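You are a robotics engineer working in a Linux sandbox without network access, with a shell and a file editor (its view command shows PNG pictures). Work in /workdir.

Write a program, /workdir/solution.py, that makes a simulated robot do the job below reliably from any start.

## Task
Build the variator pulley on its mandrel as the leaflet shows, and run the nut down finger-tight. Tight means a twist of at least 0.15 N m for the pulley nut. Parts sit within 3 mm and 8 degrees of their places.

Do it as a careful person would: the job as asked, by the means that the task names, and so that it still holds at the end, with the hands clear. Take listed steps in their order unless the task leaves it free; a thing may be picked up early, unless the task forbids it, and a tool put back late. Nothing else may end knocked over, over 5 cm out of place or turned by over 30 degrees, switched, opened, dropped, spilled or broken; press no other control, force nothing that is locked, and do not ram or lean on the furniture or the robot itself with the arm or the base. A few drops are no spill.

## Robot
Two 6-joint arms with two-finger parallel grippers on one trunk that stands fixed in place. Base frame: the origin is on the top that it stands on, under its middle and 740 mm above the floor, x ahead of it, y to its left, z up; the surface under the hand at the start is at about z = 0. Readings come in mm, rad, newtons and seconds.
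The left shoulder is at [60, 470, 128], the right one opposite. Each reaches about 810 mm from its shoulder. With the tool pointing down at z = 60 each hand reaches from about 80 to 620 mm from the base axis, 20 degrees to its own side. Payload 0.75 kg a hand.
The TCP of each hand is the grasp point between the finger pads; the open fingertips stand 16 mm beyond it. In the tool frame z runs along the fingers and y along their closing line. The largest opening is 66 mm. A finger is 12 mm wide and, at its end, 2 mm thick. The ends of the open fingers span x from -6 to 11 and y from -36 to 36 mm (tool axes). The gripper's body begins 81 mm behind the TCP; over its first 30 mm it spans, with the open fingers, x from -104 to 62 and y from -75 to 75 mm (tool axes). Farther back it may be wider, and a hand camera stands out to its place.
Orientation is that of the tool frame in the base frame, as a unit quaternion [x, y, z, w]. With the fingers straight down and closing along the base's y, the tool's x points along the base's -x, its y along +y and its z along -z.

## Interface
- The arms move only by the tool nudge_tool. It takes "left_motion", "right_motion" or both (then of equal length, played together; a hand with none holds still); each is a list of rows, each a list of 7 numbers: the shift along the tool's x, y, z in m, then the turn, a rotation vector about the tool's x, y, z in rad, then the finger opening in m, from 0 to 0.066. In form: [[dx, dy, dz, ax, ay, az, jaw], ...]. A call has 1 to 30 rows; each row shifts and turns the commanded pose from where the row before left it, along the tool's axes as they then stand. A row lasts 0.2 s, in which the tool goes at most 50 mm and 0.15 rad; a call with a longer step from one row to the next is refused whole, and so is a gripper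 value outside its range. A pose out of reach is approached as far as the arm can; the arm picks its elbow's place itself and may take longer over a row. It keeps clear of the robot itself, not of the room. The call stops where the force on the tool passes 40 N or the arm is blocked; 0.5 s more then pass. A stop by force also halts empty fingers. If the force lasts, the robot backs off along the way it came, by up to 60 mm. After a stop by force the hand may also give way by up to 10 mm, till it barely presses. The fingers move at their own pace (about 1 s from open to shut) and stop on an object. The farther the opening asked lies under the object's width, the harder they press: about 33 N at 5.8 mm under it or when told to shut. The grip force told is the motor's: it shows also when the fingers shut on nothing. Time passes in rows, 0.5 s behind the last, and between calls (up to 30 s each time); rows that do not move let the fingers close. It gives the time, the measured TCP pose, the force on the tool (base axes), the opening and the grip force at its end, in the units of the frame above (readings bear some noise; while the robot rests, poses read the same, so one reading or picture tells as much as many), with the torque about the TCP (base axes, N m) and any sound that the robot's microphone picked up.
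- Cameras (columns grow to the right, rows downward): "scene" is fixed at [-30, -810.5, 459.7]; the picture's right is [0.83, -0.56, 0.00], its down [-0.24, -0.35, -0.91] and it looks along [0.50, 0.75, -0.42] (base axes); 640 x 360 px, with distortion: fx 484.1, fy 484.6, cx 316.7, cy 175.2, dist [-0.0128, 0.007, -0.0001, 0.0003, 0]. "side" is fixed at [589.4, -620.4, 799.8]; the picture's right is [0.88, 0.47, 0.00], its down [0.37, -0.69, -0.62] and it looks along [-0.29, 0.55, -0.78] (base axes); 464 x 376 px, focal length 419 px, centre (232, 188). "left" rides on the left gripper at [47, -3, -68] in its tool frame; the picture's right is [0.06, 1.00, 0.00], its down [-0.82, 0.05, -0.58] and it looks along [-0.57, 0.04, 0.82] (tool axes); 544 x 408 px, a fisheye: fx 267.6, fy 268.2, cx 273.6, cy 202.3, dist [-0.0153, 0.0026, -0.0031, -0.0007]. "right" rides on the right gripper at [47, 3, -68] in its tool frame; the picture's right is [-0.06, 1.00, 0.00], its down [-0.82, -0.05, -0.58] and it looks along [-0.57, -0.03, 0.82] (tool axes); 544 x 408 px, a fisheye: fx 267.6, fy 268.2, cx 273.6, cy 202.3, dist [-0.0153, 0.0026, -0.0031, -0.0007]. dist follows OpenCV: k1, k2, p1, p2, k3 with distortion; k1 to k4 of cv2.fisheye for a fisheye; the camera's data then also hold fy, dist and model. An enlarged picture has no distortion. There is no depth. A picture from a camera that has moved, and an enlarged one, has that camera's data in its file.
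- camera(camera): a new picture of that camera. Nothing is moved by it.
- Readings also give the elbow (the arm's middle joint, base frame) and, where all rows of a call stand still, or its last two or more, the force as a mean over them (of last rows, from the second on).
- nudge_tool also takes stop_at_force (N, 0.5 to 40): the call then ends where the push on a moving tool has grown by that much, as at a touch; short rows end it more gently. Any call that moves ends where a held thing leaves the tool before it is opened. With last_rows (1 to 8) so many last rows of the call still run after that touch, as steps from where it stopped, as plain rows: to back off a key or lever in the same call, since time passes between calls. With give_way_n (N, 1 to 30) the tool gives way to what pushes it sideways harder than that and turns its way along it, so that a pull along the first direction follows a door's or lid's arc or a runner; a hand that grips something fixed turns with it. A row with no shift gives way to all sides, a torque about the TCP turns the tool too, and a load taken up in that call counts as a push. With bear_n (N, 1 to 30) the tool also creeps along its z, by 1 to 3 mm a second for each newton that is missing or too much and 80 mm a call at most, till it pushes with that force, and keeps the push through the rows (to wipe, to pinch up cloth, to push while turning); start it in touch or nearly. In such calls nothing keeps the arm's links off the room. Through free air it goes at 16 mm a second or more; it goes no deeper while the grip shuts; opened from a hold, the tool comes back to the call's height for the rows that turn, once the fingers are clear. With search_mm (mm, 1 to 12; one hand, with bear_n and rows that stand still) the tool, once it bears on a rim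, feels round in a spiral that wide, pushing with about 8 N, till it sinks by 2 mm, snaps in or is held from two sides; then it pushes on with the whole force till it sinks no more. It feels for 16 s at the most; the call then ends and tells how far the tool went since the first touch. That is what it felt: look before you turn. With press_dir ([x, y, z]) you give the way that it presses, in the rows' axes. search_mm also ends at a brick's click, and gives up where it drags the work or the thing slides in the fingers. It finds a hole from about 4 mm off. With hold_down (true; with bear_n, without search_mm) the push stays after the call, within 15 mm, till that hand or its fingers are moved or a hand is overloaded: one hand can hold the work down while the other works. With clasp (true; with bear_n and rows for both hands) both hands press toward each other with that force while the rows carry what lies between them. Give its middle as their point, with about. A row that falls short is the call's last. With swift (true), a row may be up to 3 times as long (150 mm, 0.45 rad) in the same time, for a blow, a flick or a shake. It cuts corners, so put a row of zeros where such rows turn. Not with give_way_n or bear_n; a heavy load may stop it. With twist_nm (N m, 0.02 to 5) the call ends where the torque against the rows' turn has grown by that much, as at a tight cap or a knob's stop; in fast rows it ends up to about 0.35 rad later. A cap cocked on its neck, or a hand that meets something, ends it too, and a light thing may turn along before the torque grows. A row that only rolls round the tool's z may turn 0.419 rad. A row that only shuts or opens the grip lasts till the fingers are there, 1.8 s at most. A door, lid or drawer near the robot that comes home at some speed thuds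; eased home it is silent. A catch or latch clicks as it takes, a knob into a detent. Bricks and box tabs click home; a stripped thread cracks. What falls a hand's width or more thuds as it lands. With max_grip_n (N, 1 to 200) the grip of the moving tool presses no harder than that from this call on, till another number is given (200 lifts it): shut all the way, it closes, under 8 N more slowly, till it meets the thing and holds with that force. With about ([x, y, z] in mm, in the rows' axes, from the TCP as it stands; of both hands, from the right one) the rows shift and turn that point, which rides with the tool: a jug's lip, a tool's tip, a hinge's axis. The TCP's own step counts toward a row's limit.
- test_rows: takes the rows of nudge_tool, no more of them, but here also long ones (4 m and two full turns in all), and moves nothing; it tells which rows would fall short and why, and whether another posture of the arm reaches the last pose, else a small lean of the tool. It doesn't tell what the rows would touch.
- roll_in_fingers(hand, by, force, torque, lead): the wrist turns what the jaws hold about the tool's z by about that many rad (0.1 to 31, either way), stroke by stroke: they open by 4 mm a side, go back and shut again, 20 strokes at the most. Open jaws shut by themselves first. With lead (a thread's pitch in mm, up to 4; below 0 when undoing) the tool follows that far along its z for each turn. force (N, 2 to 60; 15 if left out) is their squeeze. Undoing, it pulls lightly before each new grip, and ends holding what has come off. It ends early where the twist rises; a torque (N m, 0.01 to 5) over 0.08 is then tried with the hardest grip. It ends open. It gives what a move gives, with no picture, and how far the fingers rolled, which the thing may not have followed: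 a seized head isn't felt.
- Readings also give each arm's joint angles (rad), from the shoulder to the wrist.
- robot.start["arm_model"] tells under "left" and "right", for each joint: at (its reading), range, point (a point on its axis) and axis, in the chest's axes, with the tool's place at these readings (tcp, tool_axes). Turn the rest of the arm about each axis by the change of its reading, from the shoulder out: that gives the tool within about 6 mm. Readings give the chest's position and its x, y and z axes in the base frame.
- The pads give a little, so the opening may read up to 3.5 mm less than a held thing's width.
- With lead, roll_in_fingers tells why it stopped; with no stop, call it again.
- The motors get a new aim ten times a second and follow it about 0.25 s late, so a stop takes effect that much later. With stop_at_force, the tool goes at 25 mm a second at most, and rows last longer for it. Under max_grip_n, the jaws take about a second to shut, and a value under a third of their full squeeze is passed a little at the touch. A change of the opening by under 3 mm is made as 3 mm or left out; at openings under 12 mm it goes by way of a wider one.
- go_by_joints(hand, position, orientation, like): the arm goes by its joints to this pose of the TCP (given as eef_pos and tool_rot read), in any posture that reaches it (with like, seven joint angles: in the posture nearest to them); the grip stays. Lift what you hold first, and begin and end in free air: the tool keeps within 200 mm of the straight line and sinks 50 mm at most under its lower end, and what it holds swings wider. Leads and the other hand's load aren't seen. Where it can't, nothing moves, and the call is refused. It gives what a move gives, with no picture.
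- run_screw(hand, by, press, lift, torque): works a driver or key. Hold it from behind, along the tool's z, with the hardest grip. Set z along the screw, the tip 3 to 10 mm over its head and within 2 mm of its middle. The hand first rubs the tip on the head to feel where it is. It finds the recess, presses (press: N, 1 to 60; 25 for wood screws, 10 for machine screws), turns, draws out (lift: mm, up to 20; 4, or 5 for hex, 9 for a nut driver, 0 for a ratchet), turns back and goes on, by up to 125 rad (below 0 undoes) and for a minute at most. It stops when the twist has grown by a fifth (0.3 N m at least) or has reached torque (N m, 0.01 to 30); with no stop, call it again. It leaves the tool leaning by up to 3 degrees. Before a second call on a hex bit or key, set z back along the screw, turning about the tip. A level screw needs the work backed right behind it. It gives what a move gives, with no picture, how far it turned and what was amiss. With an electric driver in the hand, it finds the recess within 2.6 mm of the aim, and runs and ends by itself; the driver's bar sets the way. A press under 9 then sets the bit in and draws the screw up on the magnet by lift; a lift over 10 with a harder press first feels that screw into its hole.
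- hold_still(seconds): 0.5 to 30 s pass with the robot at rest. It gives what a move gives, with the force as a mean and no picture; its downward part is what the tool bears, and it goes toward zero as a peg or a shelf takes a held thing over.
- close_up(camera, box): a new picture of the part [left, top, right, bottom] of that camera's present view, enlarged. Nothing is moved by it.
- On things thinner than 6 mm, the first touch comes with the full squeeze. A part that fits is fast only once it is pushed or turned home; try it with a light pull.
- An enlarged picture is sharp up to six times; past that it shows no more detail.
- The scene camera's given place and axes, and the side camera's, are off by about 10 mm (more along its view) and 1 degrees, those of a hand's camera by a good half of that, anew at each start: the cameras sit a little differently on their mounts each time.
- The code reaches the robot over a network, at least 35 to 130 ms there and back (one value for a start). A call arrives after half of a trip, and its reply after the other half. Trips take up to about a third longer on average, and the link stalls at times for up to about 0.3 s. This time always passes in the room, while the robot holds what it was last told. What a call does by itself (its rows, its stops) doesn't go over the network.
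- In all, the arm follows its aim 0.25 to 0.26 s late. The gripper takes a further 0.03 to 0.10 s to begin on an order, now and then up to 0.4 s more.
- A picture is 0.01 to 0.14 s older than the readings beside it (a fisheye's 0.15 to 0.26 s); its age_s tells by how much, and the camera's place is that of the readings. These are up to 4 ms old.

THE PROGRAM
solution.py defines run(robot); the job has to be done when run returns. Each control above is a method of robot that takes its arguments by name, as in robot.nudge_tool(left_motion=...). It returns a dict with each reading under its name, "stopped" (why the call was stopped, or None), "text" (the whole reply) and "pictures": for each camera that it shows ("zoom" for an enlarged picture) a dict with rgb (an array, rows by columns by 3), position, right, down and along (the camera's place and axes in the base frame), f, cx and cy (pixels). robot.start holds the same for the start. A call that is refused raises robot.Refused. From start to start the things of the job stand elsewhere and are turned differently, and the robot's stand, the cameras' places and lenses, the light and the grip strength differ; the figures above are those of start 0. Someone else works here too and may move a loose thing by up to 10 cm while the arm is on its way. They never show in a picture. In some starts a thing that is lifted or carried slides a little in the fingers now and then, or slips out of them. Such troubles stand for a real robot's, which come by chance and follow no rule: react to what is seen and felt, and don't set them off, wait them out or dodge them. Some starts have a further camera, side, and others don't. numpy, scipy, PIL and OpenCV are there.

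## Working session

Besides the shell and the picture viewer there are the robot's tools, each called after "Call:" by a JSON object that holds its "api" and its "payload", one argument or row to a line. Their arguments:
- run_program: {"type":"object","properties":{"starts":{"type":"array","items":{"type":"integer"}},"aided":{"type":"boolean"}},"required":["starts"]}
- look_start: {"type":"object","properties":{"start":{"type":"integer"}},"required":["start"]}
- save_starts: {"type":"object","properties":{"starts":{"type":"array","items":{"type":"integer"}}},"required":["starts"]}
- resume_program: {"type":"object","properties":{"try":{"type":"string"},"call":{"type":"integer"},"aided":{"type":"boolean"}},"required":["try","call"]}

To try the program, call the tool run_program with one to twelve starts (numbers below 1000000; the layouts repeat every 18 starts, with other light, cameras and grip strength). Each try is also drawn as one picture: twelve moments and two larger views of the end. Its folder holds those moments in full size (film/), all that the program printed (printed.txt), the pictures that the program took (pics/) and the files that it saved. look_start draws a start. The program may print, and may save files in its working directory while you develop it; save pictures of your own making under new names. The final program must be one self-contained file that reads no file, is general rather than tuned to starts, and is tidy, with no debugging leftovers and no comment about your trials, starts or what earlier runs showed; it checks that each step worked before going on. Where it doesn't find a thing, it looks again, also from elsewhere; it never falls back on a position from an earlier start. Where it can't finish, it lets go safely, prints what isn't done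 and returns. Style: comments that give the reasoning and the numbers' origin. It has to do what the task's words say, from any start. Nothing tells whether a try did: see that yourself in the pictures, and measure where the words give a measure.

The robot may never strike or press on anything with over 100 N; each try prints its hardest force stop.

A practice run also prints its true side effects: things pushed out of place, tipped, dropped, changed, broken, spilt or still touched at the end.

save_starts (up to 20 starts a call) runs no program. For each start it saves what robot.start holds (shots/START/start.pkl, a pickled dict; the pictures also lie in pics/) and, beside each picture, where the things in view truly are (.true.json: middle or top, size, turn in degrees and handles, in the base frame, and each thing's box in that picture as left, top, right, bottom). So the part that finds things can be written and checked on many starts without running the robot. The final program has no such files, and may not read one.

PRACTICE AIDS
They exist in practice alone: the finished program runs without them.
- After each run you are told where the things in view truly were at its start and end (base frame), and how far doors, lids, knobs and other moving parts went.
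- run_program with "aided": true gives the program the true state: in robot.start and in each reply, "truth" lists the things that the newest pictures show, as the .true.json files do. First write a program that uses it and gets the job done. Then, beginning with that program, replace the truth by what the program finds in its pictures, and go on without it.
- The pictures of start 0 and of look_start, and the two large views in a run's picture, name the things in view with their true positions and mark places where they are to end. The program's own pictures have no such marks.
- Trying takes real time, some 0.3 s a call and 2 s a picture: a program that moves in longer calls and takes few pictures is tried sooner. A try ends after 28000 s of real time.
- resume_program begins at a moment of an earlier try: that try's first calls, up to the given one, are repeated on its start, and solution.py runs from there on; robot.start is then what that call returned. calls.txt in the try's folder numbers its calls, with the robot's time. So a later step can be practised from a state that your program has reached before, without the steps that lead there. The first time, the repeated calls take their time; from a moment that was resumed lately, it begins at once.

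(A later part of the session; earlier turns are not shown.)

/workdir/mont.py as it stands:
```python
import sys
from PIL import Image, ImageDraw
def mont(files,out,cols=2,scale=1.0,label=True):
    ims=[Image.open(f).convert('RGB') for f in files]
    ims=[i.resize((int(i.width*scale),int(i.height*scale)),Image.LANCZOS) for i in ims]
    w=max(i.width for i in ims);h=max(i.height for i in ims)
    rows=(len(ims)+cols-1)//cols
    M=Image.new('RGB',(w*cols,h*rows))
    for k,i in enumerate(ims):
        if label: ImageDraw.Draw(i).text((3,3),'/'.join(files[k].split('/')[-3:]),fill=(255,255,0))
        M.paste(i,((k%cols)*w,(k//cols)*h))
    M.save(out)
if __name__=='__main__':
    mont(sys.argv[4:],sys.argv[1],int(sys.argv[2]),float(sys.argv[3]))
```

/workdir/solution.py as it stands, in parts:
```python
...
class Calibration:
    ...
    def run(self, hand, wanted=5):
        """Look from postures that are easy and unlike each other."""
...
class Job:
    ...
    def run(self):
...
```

View /tmp/m.png

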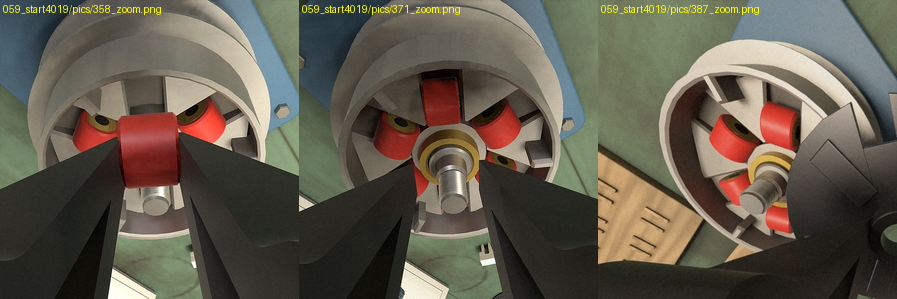

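Call:
{"api": "run_program", "payload": {
  "starts": [5005,5006,5007,5008,5010,5011,5013,5015,5016,5018,5020,5021]
}}

```text
start 5005: the program ran to its end; ended at 1240 s after 726 calls; force stops 0; side effects: none; picture: runs/060_start5005/film.png
truly, at the start (base frame, mm): steel bush middle [213.0, 307.0, 17.0], turned -43.0 degrees; sliding pulley face middle [213.0, -48.0, 19.0], turned 168.0 degrees; ramp plate middle [255.0, 119.0, 5.0], turned -107.0 degrees; roller weight middle [291.0, -220.0, 17.0], turned -90.0 degrees; roller weight middle [291.0, -265.0, 17.0], turned -90.0 degrees; roller weight middle [291.0, -310.0, 17.0], turned -90.0 degrees; roller weight middle [329.0, -220.0, 17.0], turned -90.0 degrees; roller weight middle [329.0, -265.0, 17.0], turned -90.0 degrees; roller weight middle [329.0, -310.0, 17.0], turned -90.0 degrees; slide guide middle [348.0, 52.0, 10.0], turned -111.0 degrees; slide guide middle [283.0, -411.0, 10.0], turned 108.0 degrees; slide guide middle [131.0, -215.0, 10.0], turned 73.0 degrees; thick washer middle [417.0, -344.0, 18.0], turned -90.0 degrees; pulley nut middle [504.0, 149.0, 7.0], turned 31.0 degrees; leaflet middle [576.0, -120.0, 133.0], turned -94.0 degrees
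truly, at the end (base frame, mm): steel bush middle [390.0, -60.0, 61.0], turned 12.0 degrees; sliding pulley face middle [390.0, -60.0, 63.0], turned 119.0 degrees; ramp plate middle [390.0, -60.0, 82.0], turned -122.0 degrees; roller weight middle [403.0, -82.0, 67.0], turned -61.0 degrees; roller weight middle [404.0, -38.0, 67.0], turned -121.0 degrees; roller weight middle [364.0, -59.0, 67.0], turned 179.0 degrees; roller weight middle [416.0, -61.0, 67.0], turned 179.0 degrees; roller weight middle [377.0, -37.0, 67.0], turned -61.0 degrees; roller weight middle [377.0, -82.0, 67.0], turned -121.0 degrees; slide guide middle [359.0, -41.0, 80.0], turned 149.0 degrees; slide guide middle [389.0, -97.0, 80.0], turned -91.0 degrees; slide guide middle [422.0, -42.0, 80.0], turned 29.0 degrees; thick washer middle [390.0, -60.0, 89.0], turned -4.0 degrees; pulley nut middle [390.0, -60.0, 97.0], turned -110.0 degrees
steel bush: it is not as it was
The pulley is built, and the nut is down and tight with about 0.29 N m.

start 5006: the program ran to its end; ended at 1298 s after 697 calls; force stops 0; side effects: none; picture: runs/060_start5006/film.png
truly, at the start (base frame, mm): steel bush middle [361.0, 169.0, 17.0], turned 111.0 degrees; sliding pulley face middle [195.0, 172.0, 19.0], turned -125.0 degrees; ramp plate middle [367.0, 467.0, 5.0], turned -171.0 degrees; roller weight middle [291.0, -120.0, 17.0], turned -90.0 degrees; roller weight middle [291.0, -165.0, 17.0], turned -90.0 degrees; roller weight middle [291.0, -210.0, 17.0], turned -90.0 degrees; roller weight middle [329.0, -120.0, 17.0], turned -90.0 degrees; roller weight middle [329.0, -165.0, 17.0], turned -90.0 degrees; roller weight middle [329.0, -210.0, 17.0], turned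 -96.0 degrees; slide guide middle [473.0, -39.0, 10.0], turned 177.0 degrees; slide guide middle [209.0, -155.0, 10.0], turned -106.0 degrees; slide guide middle [282.0, 52.0, 10.0], turned -154.0 degrees; thick washer middle [417.0, -244.0, 18.0], turned -90.0 degrees; pulley nut middle [243.0, 360.0, 7.0], turned -114.0 degrees; leaflet middle [608.0, 72.0, 133.0], turned -89.0 degrees
truly, at the end (base frame, mm): steel bush middle [390.0, 40.0, 61.0], turned 106.0 degrees; sliding pulley face middle [390.0, 39.0, 63.0], turned -119.0 degrees; ramp plate middle [390.0, 39.0, 82.0], turned 120.0 degrees; roller weight middle [403.0, 17.0, 67.0], turned -59.0 degrees; roller weight middle [403.0, 62.0, 67.0], turned -119.0 degrees; roller weight middle [364.0, 39.0, 67.0], turned -179.0 degrees; roller weight middle [416.0, 39.0, 67.0], turned -179.0 degrees; roller weight middle [377.0, 62.0, 67.0], turned -59.0 degrees; roller weight middle [378.0, 16.0, 67.0], turned -119.0 degrees; slide guide middle [358.0, 58.0, 80.0], turned 150.0 degrees; slide guide middle [390.0, 2.0, 80.0], turned -90.0 degrees; slide guide middle [422.0, 58.0, 80.0], turned 31.0 degrees; thick washer middle [390.0, 40.0, 89.0], turned -48.0 degrees; pulley nut middle [390.0, 40.0, 97.0], turned -107.0 degrees
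The pulley is built, and the nut is down and tight with about 0.30 N m.

start 5007: the program ran to its end; ended at 1347 s after 762 calls; force stops 0; side effects: none; picture: runs/060_start5007/film.png
truly, at the start (base frame, mm): steel bush middle [248.0, 340.0, 17.0], turned -147.0 degrees; sliding pulley face middle [212.0, 101.0, 19.0], turned 6.0 degrees; ramp plate middle [496.0, 344.0, 5.0], turned -135.0 degrees; roller weight middle [291.0, -170.0, 17.0], turned -90.0 degrees; roller weight middle [291.0, -215.0, 17.0], turned -90.0 degrees; roller weight middle [292.0, -260.0, 17.0], turned -92.0 degrees; roller weight middle [329.0, -170.0, 17.0], turned -90.0 degrees; roller weight middle [329.0, -215.0, 17.0], turned -90.0 degrees; roller weight middle [329.0, -260.0, 17.0], turned -90.0 degrees; slide guide middle [122.0, -200.0, 10.0], turned -93.0 degrees; slide guide middle [494.0, -238.0, 10.0], turned -108.0 degrees; slide guide middle [469.0, -87.0, 10.0], turned 171.0 degrees; thick washer middle [417.0, -294.0, 18.0], turned -90.0 degrees; pulley nut middle [460.0, 120.0, 7.0], turned -140.0 degrees; leaflet middle [601.0, 6.0, 133.0], turned -92.0 degrees
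truly, at the end (base frame, mm): steel bush middle [390.0, -10.0, 61.0], turned -168.0 degrees; sliding pulley face middle [390.0, -10.0, 63.0], turned 0.0 degrees; ramp plate middle [390.0, -10.0, 82.0], turned -121.0 degrees; roller weight middle [403.0, -32.0, 67.0], turned -60.0 degrees; roller weight middle [416.0, -10.0, 67.0], turned 0.0 degrees; roller weight middle [377.0, 12.0, 67.0], turned 120.0 degrees; roller weight middle [403.0, 12.0, 67.0], turned -120.0 degrees; roller weight middle [364.0, -9.0, 67.0], turned 180.0 degrees; roller weight middle [377.0, -33.0, 67.0], turned -120.0 degrees; slide guide middle [423.0, 8.0, 80.0], turned 29.0 degrees; slide guide middle [389.0, -46.0, 80.0], turned -90.0 degrees; slide guide middle [357.0, 9.0, 80.0], turned 150.0 degrees; thick washer middle [391.0, -10.0, 89.0], turned -48.0 degrees; pulley nut middle [390.0, -10.0, 97.0], turned -48.0 degrees
nut: the fingers missed it
nut: the fingers missed it
The pulley is built, and the nut is down and tight with about 0.28 N m.

start 5008: the program ran to its end; ended at 1100 s after 630 calls; force stops 0; side effects: none; picture: runs/060_start5008/film.png
truly, at the start (base frame, mm): steel bush middle [341.0, -57.0, 17.0], turned -154.0 degrees; sliding pulley face middle [226.0, 158.0, 19.0], turned 113.0 degrees; ramp plate middle [248.0, 351.0, 5.0], turned -109.0 degrees; roller weight middle [141.0, -220.0, 17.0], turned -90.0 degrees; roller weight middle [141.0, -265.0, 17.0], turned -90.0 degrees; roller weight middle [141.0, -310.0, 17.0], turned -90.0 degrees; roller weight middle [179.0, -220.0, 17.0], turned -90.0 degrees; roller weight middle [179.0, -265.0, 17.0], turned -90.0 degrees; roller weight middle [179.0, -310.0, 17.0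], turned -90.0 degrees; slide guide middle [333.0, -330.0, 10.0], turned 138.0 degrees; slide guide middle [144.0, -128.0, 10.0], turned -39.0 degrees; slide guide middle [321.0, -257.0, 10.0], turned 113.0 degrees; thick washer middle [267.0, -344.0, 18.0], turned -90.0 degrees; pulley nut middle [344.0, -107.0, 7.0], turned -93.0 degrees
truly, at the end (base frame, mm): steel bush middle [240.0, -60.0, 61.0], turned -158.0 degrees; sliding pulley face middle [240.0, -60.0, 63.0], turned 119.0 degrees; ramp plate middle [240.0, -60.0, 82.0], turned -122.0 degrees; roller weight middle [266.0, -60.0, 67.0], turned -1.0 degrees; roller weight middle [253.0, -83.0, 67.0], turned -61.0 degrees; roller weight middle [228.0, -37.0, 67.0], turned -61.0 degrees; roller weight middle [253.0, -37.0, 67.0], turned -121.0 degrees; roller weight middle [214.0, -59.0, 67.0], turned 179.0 degrees; roller weight middle [226.0, -82.0, 67.0], turned -121.0 degrees; slide guide middle [239.0, -97.0, 80.0], turned -91.0 degrees; slide guide middle [273.0, -42.0, 80.0], turned 29.0 degrees; slide guide middle [209.0, -41.0, 80.0], turned 149.0 degrees; thick washer middle [241.0, -60.0, 89.0], turned -58.0 degrees; pulley nut middle [240.0, -60.0, 97.0], turned -111.0 degrees
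The pulley is built, and the nut is down and tight with about 0.32 N m.

start 5010: the program ran to its end; ended at 1275 s after 711 calls; force stops 0; side effects: none; picture: runs/060_start5010/film.png
truly, at the start (base frame, mm): steel bush middle [325.0, 234.0, 17.0], turned 113.0 degrees; sliding pulley face middle [149.0, 139.0, 19.0], turned -169.0 degrees; ramp plate middle [399.0, 389.0, 5.0], turned -94.0 degrees; roller weight middle [191.0, -70.0, 17.0], turned -90.0 degrees; roller weight middle [191.0, -115.0, 17.0], turned -90.0 degrees; roller weight middle [193.0, -160.0, 17.0], turned -88.0 degrees; roller weight middle [229.0, -70.0, 17.0], turned -90.0 degrees; roller weight middle [229.0, -115.0, 17.0], turned -90.0 degrees; roller weight middle [229.0, -160.0, 17.0], turned -90.0 degrees; slide guide middle [323.0, 155.0, 20.0], turned -120.0 degrees; slide guide middle [500.0, -202.0, 10.0], turned -117.0 degrees; slide guide middle [225.0, -195.0, 18.0], turned -88.0 degrees; thick washer middle [317.0, -194.0, 18.0], turned -90.0 degrees; pulley nut middle [144.0, 44.0, 7.0], turned 72.0 degrees; leaflet middle [508.0, 91.0, 133.0], turned -96.0 degrees
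truly, at the end (base frame, mm): steel bush middle [290.0, 90.0, 61.0], turned 105.0 degrees; sliding pulley face middle [290.0, 90.0, 63.0], turned 120.0 degrees; ramp plate middle [290.0, 90.0, 82.0], turned -121.0 degrees; roller weight middle [303.0, 67.0, 67.0], turned -60.0 degrees; roller weight middle [277.0, 112.0, 67.0], turned -60.0 degrees; roller weight middle [277.0, 67.0, 67.0], turned -120.0 degrees; roller weight middle [316.0, 90.0, 67.0], turned 0.0 degrees; roller weight middle [303.0, 112.0, 67.0], turned 60.0 degrees; roller weight middle [264.0, 90.0, 67.0], turned -180.0 degrees; slide guide middle [290.0, 53.0, 80.0], turned -90.0 degrees; slide guide middle [258.0, 109.0, 80.0], turned 150.0 degrees; slide guide middle [322.0, 108.0, 80.0], turned 29.0 degrees; thick washer middle [290.0, 91.0, 89.0], turned -65.0 degrees; pulley nut middle [290.0, 90.0, 97.0], turned 13.0 degrees
The pulley is built, and the nut is down and tight with about 0.31 N m.

start 5011: the program ran to its end; ended at 1463 s after 822 calls; force stops 0; side effects: none; picture: runs/060_start5011/film.png
truly, at the start (base frame, mm): steel bush middle [332.0, 207.0, 17.0], turned -57.0 degrees; sliding pulley face middle [208.0, 309.0, 19.0], turned 175.0 degrees; ramp plate middle [377.0, 472.0, 5.0], turned 92.0 degrees; roller weight middle [141.0, -70.0, 17.0], turned -90.0 degrees; roller weight middle [141.0, -115.0, 17.0], turned -90.0 degrees; roller weight middle [141.0, -160.0, 17.0], turned -90.0 degrees; roller weight middle [179.0, -70.0, 17.0], turned -90.0 degrees; roller weight middle [179.0, -115.0, 17.0], turned -90.0 degrees; roller weight middle [179.0, -160.0, 17.0], turned -90.0 degrees; slide guide middle [106.0, 79.0, 10.0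], turned 28.0 degrees; slide guide middle [346.0, -212.0, 10.0], turned 96.0 degrees; slide guide middle [-45.0, -60.0, 10.0], turned 108.0 degrees; thick washer middle [267.0, -194.0, 18.0], turned -90.0 degrees; pulley nut middle [327.0, -40.0, 7.0], turned -60.0 degrees; leaflet middle [471.0, 30.0, 133.0], turned -89.0 degrees
truly, at the end (base frame, mm): steel bush middle [240.0, 90.0, 61.0], turned -52.0 degrees; sliding pulley face middle [240.0, 90.0, 63.0], turned 121.0 degrees; ramp plate middle [240.0, 90.0, 82.0], turned 0.0 degrees; roller weight middle [227.0, 113.0, 67.0], turned -59.0 degrees; roller weight middle [228.0, 67.0, 67.0], turned -119.0 degrees; roller weight middle [214.0, 90.0, 67.0], turned 1.0 degrees; roller weight middle [254.0, 68.0, 67.0], turned -59.0 degrees; roller weight middle [266.0, 91.0, 67.0], turned 1.0 degrees; roller weight middle [252.0, 113.0, 67.0], turned -119.0 degrees; slide guide middle [272.0, 109.0, 80.0], turned 31.0 degrees; slide guide middle [240.0, 53.0, 80.0], turned -89.0 degrees; slide guide middle [208.0, 108.0, 80.0], turned 151.0 degrees; thick washer middle [240.0, 90.0, 89.0], turned -104.0 degrees; pulley nut middle [240.0, 90.0, 97.0], turned -107.0 degrees
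washer: it stuck 8 mm above its seat
washer: it is not in its seat
The pulley is built, and the nut is down and tight with about 0.29 N m.

start 5013: the program ran to its end; ended at 1515 s after 889 calls; force stops 0; side effects: none; picture: runs/060_start5013/film.png
truly, at the start (base frame, mm): steel bush middle [291.0, 364.0, 17.0], turned -120.0 degrees; sliding pulley face middle [253.0, 140.0, 19.0], turned 79.0 degrees; ramp plate middle [432.0, 345.0, 5.0], turned 18.0 degrees; roller weight middle [291.0, -120.0, 17.0], turned -90.0 degrees; roller weight middle [296.0, -165.0, 17.0], turned -89.0 degrees; roller weight middle [295.0, -210.0, 17.0], turned -90.0 degrees; roller weight middle [329.0, -120.0, 17.0], turned -90.0 degrees; roller weight middle [329.0, -165.0, 17.0], turned -90.0 degrees; roller weight middle [329.0, -210.0, 17.0], turned -90.0 degrees; slide guide middle [466.0, -152.0, 10.0], turned 33.0 degrees; slide guide middle [421.0, 139.0, 6.0], turned 83.0 degrees; slide guide middle [283.0, 51.0, 10.0], turned -62.0 degrees; thick washer middle [410.0, -186.0, 13.0], turned -89.0 degrees; pulley nut middle [481.0, -59.0, 7.0], turned 53.0 degrees; leaflet middle [627.0, 2.0, 133.0], turned -91.0 degrees
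truly, at the end (base frame, mm): steel bush middle [390.0, 40.0, 61.0], turned -140.0 degrees; sliding pulley face middle [390.0, 40.0, 63.0], turned 119.0 degrees; ramp plate middle [390.0, 40.0, 82.0], turned -3.0 degrees; roller weight middle [402.0, 17.0, 67.0], turned -61.0 degrees; roller weight middle [404.0, 62.0, 67.0], turned -121.0 degrees; roller weight middle [364.0, 41.0, 67.0], turned -1.0 degrees; roller weight middle [416.0, 40.0, 67.0], turned -1.0 degrees; roller weight middle [378.0, 63.0, 67.0], turned -61.0 degrees; roller weight middle [376.0, 18.0, 67.0], turned -121.0 degrees; slide guide middle [422.0, 58.0, 80.0], turned 28.0 degrees; slide guide middle [358.0, 60.0, 80.0], turned 148.0 degrees; slide guide middle [388.0, 3.0, 80.0], turned -92.0 degrees; thick washer middle [390.0, 40.0, 89.0], turned -135.0 degrees; pulley nut middle [390.0, 40.0, 97.0], turned 58.0 degrees
ramp plate: the fingers missed it
ramp plate: it is not as it was
The pulley is built, and the nut is down and tight with about 0.30 N m.

start 5015: the program ran to its end; ended at 1343 s after 795 calls; force stops 0; side effects: none; picture: runs/060_start5015/film.png
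truly, at the start (base frame, mm): steel bush middle [215.0, 68.0, 17.0], turned -33.0 degrees; sliding pulley face middle [146.0, 242.0, 19.0], turned 131.0 degrees; ramp plate middle [437.0, 218.0, 5.0], turned -114.0 degrees; roller weight middle [291.0, -220.0, 17.0], turned -90.0 degrees; roller weight middle [291.0, -265.0, 17.0], turned -90.0 degrees; roller weight middle [291.0, -310.0, 17.0], turned -90.0 degrees; roller weight middle [329.0, -220.0, 17.0], turned -90.0 degrees; roller weight middle [329.0, -265.0, 17.0], turned -90.0 degrees; roller weight middle [321.0, -310.0, 17.0], turned -89.0 degrees; slide guide middle [367.0, 78.0, 10.0], turned -138.0 degrees; slide guide middle [294.0, 109.0, 10.0], turned -81.0 degrees; slide guide middle [272.0, -55.0, 10.0], turned 42.0 degrees; thick washer middle [420.0, -279.0, 12.0], turned -102.0 degrees; pulley nut middle [442.0, 54.0, 7.0], turned 70.0 degrees; leaflet middle [636.0, -101.0, 133.0], turned -91.0 degrees
truly, at the end (base frame, mm): steel bush middle [390.0, -60.0, 61.0], turned -65.0 degrees; sliding pulley face middle [390.0, -60.0, 63.0], turned 120.0 degrees; ramp plate middle [390.0, -60.0, 82.0], turned -121.0 degrees; roller weight middle [403.0, -82.0, 67.0], turned -60.0 degrees; roller weight middle [402.0, -37.0, 67.0], turned -120.0 degrees; roller weight middle [364.0, -59.0, 67.0], turned 0.0 degrees; roller weight middle [416.0, -59.0, 67.0], turned -180.0 degrees; roller weight middle [377.0, -37.0, 67.0], turned -60.0 degrees; roller weight middle [376.0, -82.0, 67.0], turned -120.0 degrees; slide guide middle [357.0, -41.0, 80.0], turned 149.0 degrees; slide guide middle [422.0, -42.0, 80.0], turned 30.0 degrees; slide guide middle [390.0, -97.0, 80.0], turned -90.0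 degrees; thick washer middle [390.0, -60.0, 89.0], turned -138.0 degrees; pulley nut middle [390.0, -60.0, 97.0], turned 13.0 degrees
The pulley is built, and the nut is down and tight with about 0.28 N m.

start 5016: the program ran to its end; ended at 1282 s after 738 calls; force stops 0; side effects: none; picture: runs/060_start5016/film.png
truly, at the start (base frame, mm): steel bush middle [45.0, 324.0, 17.0], turned 5.0 degrees; sliding pulley face middle [169.0, 254.0, 19.0], turned 74.0 degrees; ramp plate middle [344.0, 382.0, 5.0], turned 153.0 degrees; roller weight middle [191.0, -120.0, 17.0], turned -90.0 degrees; roller weight middle [192.0, -165.0, 17.0], turned -87.0 degrees; roller weight middle [199.0, -210.0, 17.0], turned -94.0 degrees; roller weight middle [223.0, -120.0, 17.0], turned -88.0 degrees; roller weight middle [229.0, -165.0, 17.0], turned -90.0 degrees; roller weight middle [229.0, -210.0, 17.0], turned -90.0 degrees; slide guide middle [130.0, 70.0, 10.0], turned 46.0 degrees; slide guide middle [367.0, 57.0, 6.0], turned 118.0 degrees; slide guide middle [378.0, -58.0, 10.0], turned -128.0 degrees; thick washer middle [316.0, -244.0, 18.0], turned -89.0 degrees; pulley nut middle [310.0, 228.0, 7.0], turned 124.0 degrees; leaflet middle [504.0, -53.0, 133.0], turned -90.0 degrees
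truly, at the end (base frame, mm): steel bush middle [290.0, 40.0, 61.0], turned -109.0 degrees; sliding pulley face middle [290.0, 40.0, 63.0], turned 120.0 degrees; ramp plate middle [290.0, 40.0, 82.0], turned 118.0 degrees; roller weight middle [277.0, 63.0, 67.0], turned -60.0 degrees; roller weight middle [302.0, 63.0, 67.0], turned -120.0 degrees; roller weight middle [264.0, 41.0, 67.0], turned 0.0 degrees; slide guide middle [322.0, 58.0, 80.0], turned 29.0 degrees; slide guide middle [258.0, 59.0, 80.0], turned 150.0 degrees; slide guide middle [289.0, 3.0, 80.0], turned -91.0 degrees; thick washer middle [290.0, 40.0, 89.0], turned -54.0 degrees; pulley nut middle [290.0, 40.0, 97.0], turned 70.0 degrees
slide guide: it stuck 6 mm above its seat
slide guide: it is not as it was
The pulley is built, and the nut is down and tight with about 0.33 N m.

start 5018: the program ran to its end; ended at 1342 s after 783 calls; force stops 0; side effects: none; picture: runs/060_start5018/film.png
truly, at the start (base frame, mm): steel bush middle [294.0, 68.0, 17.0], turned -57.0 degrees; sliding pulley face middle [174.0, 168.0, 19.0], turned -14.0 degrees; ramp plate middle [350.0, 216.0, 5.0], turned -153.0 degrees; roller weight middle [291.0, -220.0, 17.0], turned -90.0 degrees; roller weight middle [291.0, -265.0, 17.0], turned -90.0 degrees; roller weight middle [286.0, -310.0, 17.0], turned -90.0 degrees; roller weight middle [321.0, -220.0, 17.0], turned -90.0 degrees; roller weight middle [329.0, -265.0, 17.0], turned -90.0 degrees; roller weight middle [320.0, -310.0, 17.0], turned -90.0 degrees; slide guide middle [313.0, -139.0, 6.0], turned -11.0 degrees; slide guide middle [311.0, -398.0, 10.0], turned 39.0 degrees; slide guide middle [348.0, 40.0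, 10.0], turned -169.0 degrees; thick washer middle [411.0, -324.0, 10.0], turned -95.0 degrees; pulley nut middle [275.0, -143.0, 7.0], turned 155.0 degrees; leaflet middle [578.0, -73.0, 133.0], turned -89.0 degrees
truly, at the end (base frame, mm): steel bush middle [390.0, -60.0, 61.0], turned -72.0 degrees; sliding pulley face middle [390.0, -60.0, 63.0], turned 0.0 degrees; ramp plate middle [390.0, -60.0, 82.0], turned 119.0 degrees; roller weight middle [403.0, -83.0, 67.0], turned -60.0 degrees; roller weight middle [404.0, -38.0, 67.0], turned -120.0 degrees; roller weight middle [364.0, -61.0, 67.0], turned 0.0 degrees; roller weight middle [416.0, -61.0, 67.0], turned 0.0 degrees; roller weight middle [378.0, -38.0, 67.0], turned 120.0 degrees; roller weight middle [378.0, -83.0, 67.0], turned -120.0 degrees; slide guide middle [358.0, -42.0, 80.0], turned 150.0 degrees; slide guide middle [390.0, -97.0, 80.0], turned -90.0 degrees; slide guide middle [423.0, -42.0, 80.0], turned 30.0 degrees; thick washer middle [390.0, -60.0, 89.0], turned -121.0 degrees; pulley nut middle [390.0, -60.0, 97.0], turned 131.0 degrees
steel bush: it is not as it was
sliding face: the left hand was stopped: stopped in row 5 (left hand): the held thing left the tool; the commanded pose is now the measured one
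nut: the fingers missed it
The pulley is built, and the nut is down and tight with about 0.28 N m.

start 5020: the program ran to its end; ended at 1290 s after 683 calls; force stops 0; side effects: none; picture: runs/060_start5020/film.png
truly, at the start (base frame, mm): steel bush middle [402.0, 442.0, 17.0], turned 90.0 degrees; sliding pulley face middle [187.0, 54.0, 19.0], turned 175.0 degrees; ramp plate middle [262.0, 322.0, 5.0], turned -168.0 degrees; roller weight middle [246.0, -120.0, 17.0], turned -89.0 degrees; roller weight middle [241.0, -165.0, 17.0], turned -90.0 degrees; roller weight middle [241.0, -210.0, 17.0], turned -90.0 degrees; roller weight middle [279.0, -120.0, 17.0], turned -90.0 degrees; roller weight middle [275.0, -165.0, 17.0], turned -90.0 degrees; roller weight middle [281.0, -210.0, 17.0], turned -90.0 degrees; slide guide middle [482.0, -145.0, 10.0], turned 16.0 degrees; slide guide middle [446.0, -258.0, 10.0], turned 6.0 degrees; slide guide middle [78.0, -144.0, 10.0], turned -76.0 degrees; thick washer middle [367.0, -244.0, 18.0], turned -90.0 degrees; pulley nut middle [398.0, 208.0, 7.0], turned 101.0 degrees; leaflet middle [564.0, 115.0, 133.0], turned -94.0 degrees
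truly, at the end (base frame, mm): steel bush middle [340.0, 40.0, 61.0], turned 46.0 degrees; sliding pulley face middle [339.0, 40.0, 63.0], turned -120.0 degrees; ramp plate middle [340.0, 40.0, 82.0], turned 119.0 degrees; roller weight middle [352.0, 17.0, 67.0], turned -60.0 degrees; roller weight middle [353.0, 62.0, 67.0], turned -120.0 degrees; roller weight middle [313.0, 40.0, 67.0], turned 180.0 degrees; roller weight middle [365.0, 39.0, 67.0], turned 0.0 degrees; roller weight middle [327.0, 63.0, 67.0], turned -60.0 degrees; roller weight middle [327.0, 17.0, 67.0], turned -120.0 degrees; slide guide middle [372.0, 59.0, 80.0], turned 30.0 degrees; slide guide middle [339.0, 3.0, 80.0], turned -91.0 degrees; slide guide middle [308.0, 59.0, 80.0], turned 150.0 degrees; thick washer middle [340.0, 41.0, 89.0], turned -50.0 degrees; pulley nut middle [340.0, 40.0, 97.0], turned 13.0 degrees
steel bush: the left hand was stopped: stopped in row 4 (left hand): the held thing left the tool; the commanded pose is now the measured one
nut: the left hand was stopped: stopped in row 4 (left hand): the held thing left the tool; the commanded pose is now the measured one
The pulley is built, and the nut is down and tight with about 0.30 N m.

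start 5021: the program ran to its end; ended at 1264 s after 698 calls; force stops 0; side effects: none; picture: runs/060_start5021/film.png
truly, at the start (base frame, mm): steel bush middle [186.0, -75.0, 17.0], turned 88.0 degrees; sliding pulley face middle [341.0, 120.0, 19.0], turned -106.0 degrees; ramp plate middle [141.0, 213.0, 5.0], turned -66.0 degrees; roller weight middle [191.0, -220.0, 17.0], turned -90.0 degrees; roller weight middle [191.0, -265.0, 17.0], turned -90.0 degrees; roller weight middle [191.0, -310.0, 17.0], turned -90.0 degrees; roller weight middle [229.0, -220.0, 17.0], turned -90.0 degrees; roller weight middle [229.0, -265.0, 17.0], turned -90.0 degrees; roller weight middle [229.0, -310.0, 17.0], turned -90.0 degrees; slide guide middle [137.0, -65.0, 10.0], turned -20.0 degrees; slide guide middle [39.0, -115.0, 10.0], turned -6.0 degrees; slide guide middle [373.0, -357.0, 10.0], turned 138.0 degrees; thick washer middle [321.0, -296.0, 14.0], turned -107.0 degrees; pulley nut middle [303.0, 240.0, 7.0], turned 33.0 degrees
truly, at the end (base frame, mm): steel bush middle [290.0, -60.0, 61.0], turned 75.0 degrees; sliding pulley face middle [290.0, -60.0, 63.0], turned -121.0 degrees; ramp plate middle [290.0, -60.0, 82.0], turned -3.0 degrees; roller weight middle [302.0, -83.0, 67.0], turned -61.0 degrees; roller weight middle [316.0, -60.0, 67.0], turned 179.0 degrees; roller weight middle [277.0, -37.0, 67.0], turned 119.0 degrees; roller weight middle [303.0, -38.0, 67.0], turned -121.0 degrees; roller weight middle [264.0, -59.0, 67.0], turned 179.0 degrees; roller weight middle [276.0, -82.0, 67.0], turned -121.0 degrees; slide guide middle [323.0, -43.0, 80.0], turned 28.0 degrees; slide guide middle [259.0, -40.0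, 80.0], turned 148.0 degrees; slide guide middle [289.0, -97.0, 80.0], turned -92.0 degrees; thick washer middle [289.0, -60.0, 89.0], turned -60.0 degrees; pulley nut middle [290.0, -60.0, 97.0], turned -51.0 degrees
slide guide: it is not as it was
The pulley is built, and the nut is down and tight with about 0.32 N m.
```

```bash
cd /workdir; md5sum solution.py; OMP_NUM_THREADS=1 python - <<'E'
import cv2,glob,numpy as np,subprocess
fs=sorted(glob.glob('/workdir/runs/060_start5016/pics/*zoom*.png'))
red=[]
for f in fs:
    im=cv2.imread(f).astype(int); red.append(((im[...,2]>1.9*im[...,1])&(im[...,2]>90)).mean())
keep=[f for f,r in zip(fs,red) if r>0.008]
print([k.split('/')[-1][:3] for k in keep])
subprocess.run(['python','mont.py','/tmp/m.png','4','0.6',*keep[-4:]])
E
grep -n -i "start [0-9]\|layout\|trial\|earlier run\|debug\|TODO\|tried\b\|practice" solution.py
```

```text
7b76a77fd490246f10a26efb275bee57  solution.py
['072', '083', '085', '087', '090', '092', '094', '223', '226', '236', '240', '247', '250', '252', '264', '268', '275', '280', '282', '292', '297', '304', '308', '310', '322', '326', '334', '336', '338', '351', '355', '365', '367', '384', '399']
14:   slid, dropped or stuck is looked for and tried again.
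1369:        tried, good = [], 0
1370:        while good < wanted and len(tried) < 3 * wanted:
1372:            for earlier in tried:
1375:            tried.append(tools[strain.argmin(), :3, :3])
```

View /tmp/m.png

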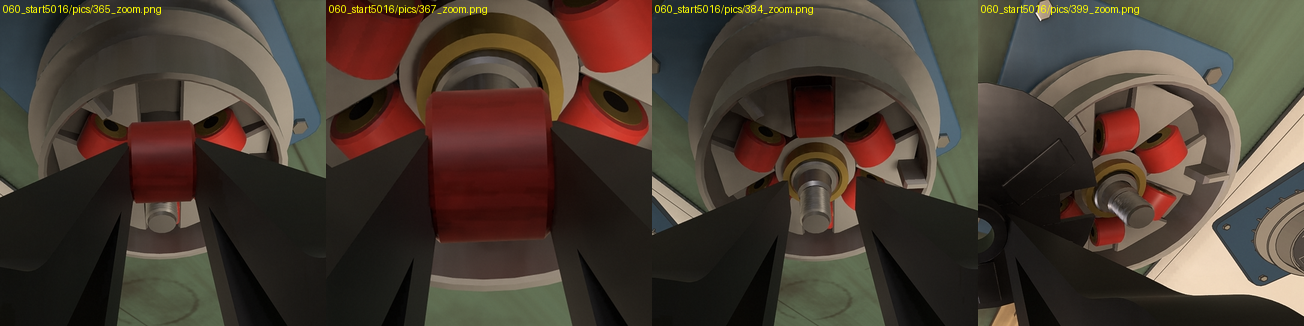

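View /workdir/runs/060_start5020/film.png

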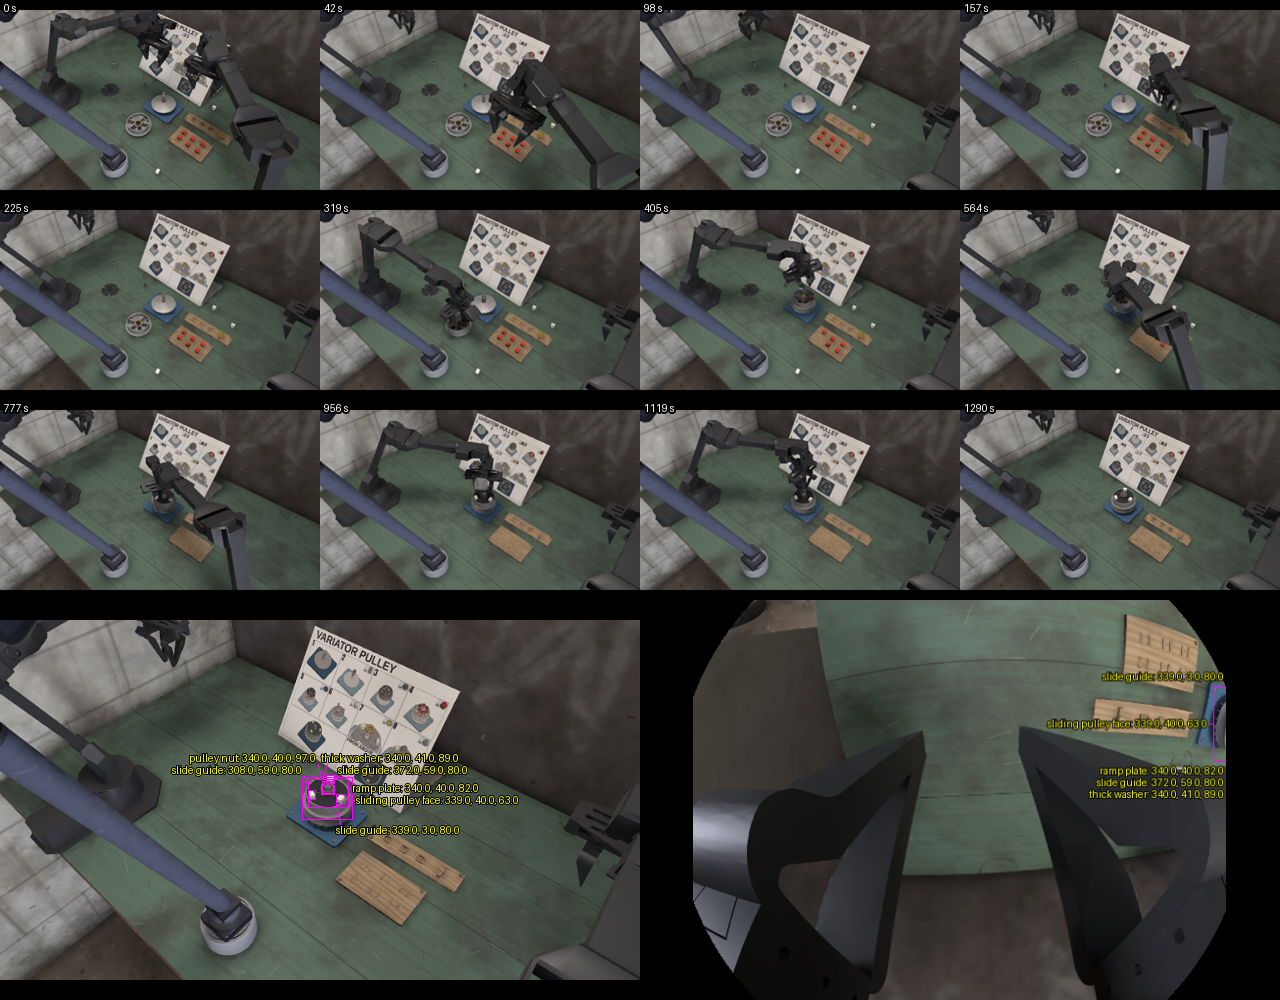

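```bash
cd /workdir && grep -n "^import\|^from" solution.py; grep -o "#.*" solution.py | grep -v "^# ---" | cut -c1-130; echo; cat runs/059_*/printed.txt runs/060_*/printed.txt | sed 's/stopped in row.*: the held/held/' | cut -c1-80 | sort | uniq -c; for d in runs/059_* runs/060_*; do cmp -s $d/solution.py solution.py || echo differs $d; done
```

```text
17:import collections
18:import contextlib
19:import functools
20:import itertools
21:import math
23:import cv2
24:import numpy as np
25:from scipy.optimize import least_squares
26:from scipy.spatial.transform import Rotation
# Poses are 4x4 matrices; lengths are in mm.
# Shapes: triangles that hide things, and edges that show in a picture.
# Pictures, and fitting a shape's edges to them.
# colour step (root of 8-bit values, over 2 px) that stands out of the grain
# the image circle ends 1.07 focal lengths out
# The square root evens out contrast between lit and shaded places.
# In the hand's shadow, brightness counts against the rest of the picture.
# A shape in a picture, the triangles that hide it, and its pose on the body that is being fitted.
# Neighbouring samples share their errors: the shape is good to about 0.06 mm, an edge
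# to half a pixel, and a picture is worth some forty independent samples.
# an edge can hardly show where all is white
# Shrunk to a radius of some 35 px, a shape may be 5 degrees or a twentieth of its size off.
# The things, as measured from enlarged pictures. A part has z along its axis
# (or up, as it is built in) and its origin at the middle of its foot.
# top of the fixed face's cone, on which the bush stands
# end of the mandrel's thread
# a tray's thickness; the place of the bar across the narrow one
# above the sliding face's foot, like its rim
# middle of the fingers' ends, and their lean, in the tool
# Only the seams tell front from back when it is seen from above.
# point of the opening in the pad
# Pale, warm and bright. Wood is warm by 0.4 and the mandrel's base by -0.45; steel mirrors the table.
# a third of a turn is all that differs
# The fingers' ends go as deep as they can, since a part may slide in them.
# The heavy face is built in by the step round its hub, with the fingers in two channels: 6.5 mm down
# in one, a finger leaves 0.7 mm on each side. The short hub serves where the step is out of reach.
# The nut goes on by its flats. Corners and flange serve to set it upright.
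# in the leaflet's order
# The arm's geometry: a two-link arm on a turntable, with a ball wrist.
# the readings list seven joints; the third is fixed
# rad; a straighter elbow's friction reads as a force near the robot's 40 N stop
# rad; turned farther, the robot finds that the arm would meet its body
# in y; a wall runs along the table's left end, an arm's width beyond that
# a straight wrist can't follow sideways steps
# true joint angles less their readings
# the elbow's angle when it is straight
# Driving an arm whose joints stick. A joint comes to rest at the edge of a
# friction band behind its aim, so the aim is put that far ahead of it.
# rad, as the joints show it in slow ramps
# mm out to the wrist at which the shoulder has that band; it grows with the weight's lever
# smaller steps are not worth asking for
# just inside the limits of one row
# rad; friction doesn't explain a greater error, so the commanded pose has drifted
# The angles read to about 0.4 mrad and the position to 0.1 mm; together they are finer.
# what the friction model has been missing since
# What stands where, and where a hand fits between it.
# the mapped piece of table, one cell a mm
# mm round the fingers: least, liked, and on the move
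# more beside the gripper's body, whose shape is known less well; half of it below
# once it is built in: where, and its pose in the stack's frame
# The gripper's rail, its motor housing, the camera and the wrist, in the tool's frame.
# a square and a diamond make an octagon
# the trays, the mandrel's base and the walls
# A hand: an arm with its fingers and its camera.
# fingers straight down, the camera on the robot's side
# in the tool: the middle of what the camera sees past the fingers
# N; on the way down, the joints' friction reads as up to 5.5
# its tints in this camera; the charts tell them
# the part in the fingers, its pose in the tool, the grip's number
# tool poses at which something went wrong
# Boxes under a sixth of the picture show no more, and wide ones come out too stretched.
# A hand may have come to rest just inside a wall's margin, so at last its own place goes unchecked.
# half of what the fingers get hold of on a hub
# the pads give by up to 3.5 mm
# its front may have been taken for its back, which shows from this near
# The joints read a few degrees off. Pictures of the mandrel from several
# postures tell by how much, and at the same time where the mandrel stands.
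# left after find_fingers
# (hand's number, its joint readings, the mandrel's middle in its camera)
# Wide pictures laid flat on the table, to see roughly where things are.
# mm; the plane is at half a small part's height
# each finger hides its outline and the picture's corner below it
# Stains on the table are pale by up to 0.07, bare metal and paper by 0.15 to 0.2.
# From a guide seen end on to the sliding face seen aslant; stains and cracks are long and thin.
# Next to the robot the table ends in the open.
# Finding the things, and finding them again.
# Where the hands chart the table from (x, and how far they lean back): high enough to clear the leaflet.
# share of a part that shows its colour, for all its highlights and a roller's brass ends
# places where nothing was made out, and from which sides
# until they are calibrated, the two hands' charts don't agree
# Large parts first, since their hubs look like small ones.
# From one side, a bolt at a tray's corner can pass for a guide.
# at the edge of the search, its rivals may have been missed
# the washer may lie on a pocket's rim
# on end, its front and back are much alike
# The pulley on its mandrel.
# the nut's foot when it is run down
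# and when it rests on the start of the thread
# between notch and rib: 1.3 mm, which a guide's tapered ends can make up
# of a rib in the leaflet, less the 1.5 degrees that the nut drags it round
# 1.6 mm at the guides, about half of what is allowed
# A roller lies across its channel, at the inner end of the slope.
# An empty channel or notch has much the same edges as a full one, but not its colour.
# Choosing hand and grip. Where no grip does for both picking up and building
# in, the part is set down on the way, to change hands or to be turned.
# mm by which the fingers open wider than the part where room is short
# mm that the fingers may come to rest higher than planned
# mm above a part, or above its place, at which the hand stops to look
# mm from the mandrel, within which the sliding face may stand in the fingers' way
# setting a part down is worth as much as leaning the hand by 60 degrees once
# building in is finer work than picking up
# Where no grip has room, the fingers come askew, round their own line or leaning sideways, and open
# wider; and the gripper's body may come closer to things by some leeway.
# A part that no grip reaches is drawn in with the ramp plate, held on edge as a scraper.
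# mm by which it is drawn
# with the rim far out on the camera's side
# Where the rim's lowest point may go: behind the part and beside it.
# Off its middle the rim is higher, so those places come last.
# The cost of the whole way, the part's pose to go by, and the number of the grip.
# from above, closing about level
# Higher up the hand may lean where the arm is too short, but no joint may come to its end.
# The rim needs no margin toward the table, and the box round the camera has 4 mm to spare there.
# Running the nut down, in strokes of the hand's last joint.
# of the M12 fine thread
# four flats; it fits the joint's range wherever the flats stand
# N m that end a fast stroke; the twist rises by as much again before the hand stands
# N m over the joint's friction: well above the 0.15 asked, as it is read to about 0.05
# will do where a weak grip is pried open before that
# mm; the fingers pass the nut's corners by 4 mm a side
# the torque that is read at the end of free strokes
# 3 mm, some 5 N, start the thread
# The job.
# at one seat; setting a part down on the way, and looking for it, count as one each
# with one grip, before the part is set down to be taken anew
# at the nut, which needs about a dozen
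# the kind of a part that went missing, and where
# how often the part in the hand has failed to go in
# of the whole pulley, back to how the leaflet draws it
# at parts that are out of reach
# they differ only in the little room that each part takes
# At the end the rim backs off by 10 mm, so that it doesn't topple the part as it rises.
# it may not lie as it seemed to
# until it has worked
# the fingers centre it between them
# it has slipped out, or the fingers have caught what it lies on
# and as a rule they turn it square, once it hangs free
# it would not go in, so it may not lie as it seemed to
# the pads give 1.5 mm of that
# A large part hides much of the post, so a longer way is worth it to see the post at that height as well.
# The arm had better be drawn in than stretched, since a straight elbow's friction reads as a great force.
# a part that stands on an edge is rubbed about till it finds its opening
# A guide is only moved toward its rib, which stops it over the notch;
# sideways it would drag the plate round.

      5 The pulley is built, and the nut is down and tight with about 0.28 N m.
      6 The pulley is built, and the nut is down and tight with about 0.29 N m.
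      3 The pulley is built, and the nut is down and tight with about 0.30 N m.
      2 The pulley is built, and the nut is down and tight with about 0.31 N m.
      5 The pulley is built, and the nut is down and tight with about 0.32 N m.
      2 The pulley is built, and the nut is down and tight with about 0.33 N m.
      1 The pulley is built, and the nut is down and tight with about 0.34 N m.
      1 nut: something is in the way
      4 nut: the fingers missed it
      1 nut: the left hand was stopped: held thing left the tool; the commanded pose is 
      1 ramp plate: it is not as it was
      1 ramp plate: the fingers missed it
      2 slide guide: it is not as it was
      1 slide guide: it stuck 6 mm above its seat
      1 sliding face: the left hand was stopped: held thing left the tool; the commanded
      2 steel bush: it is not as it was
      1 steel bush: the left hand was stopped: held thing left the tool; the commanded p
      1 washer: it cannot be made out in the fingers
      1 washer: it is not in its seat
      2 washer: it stuck 8 mm above its seat
```

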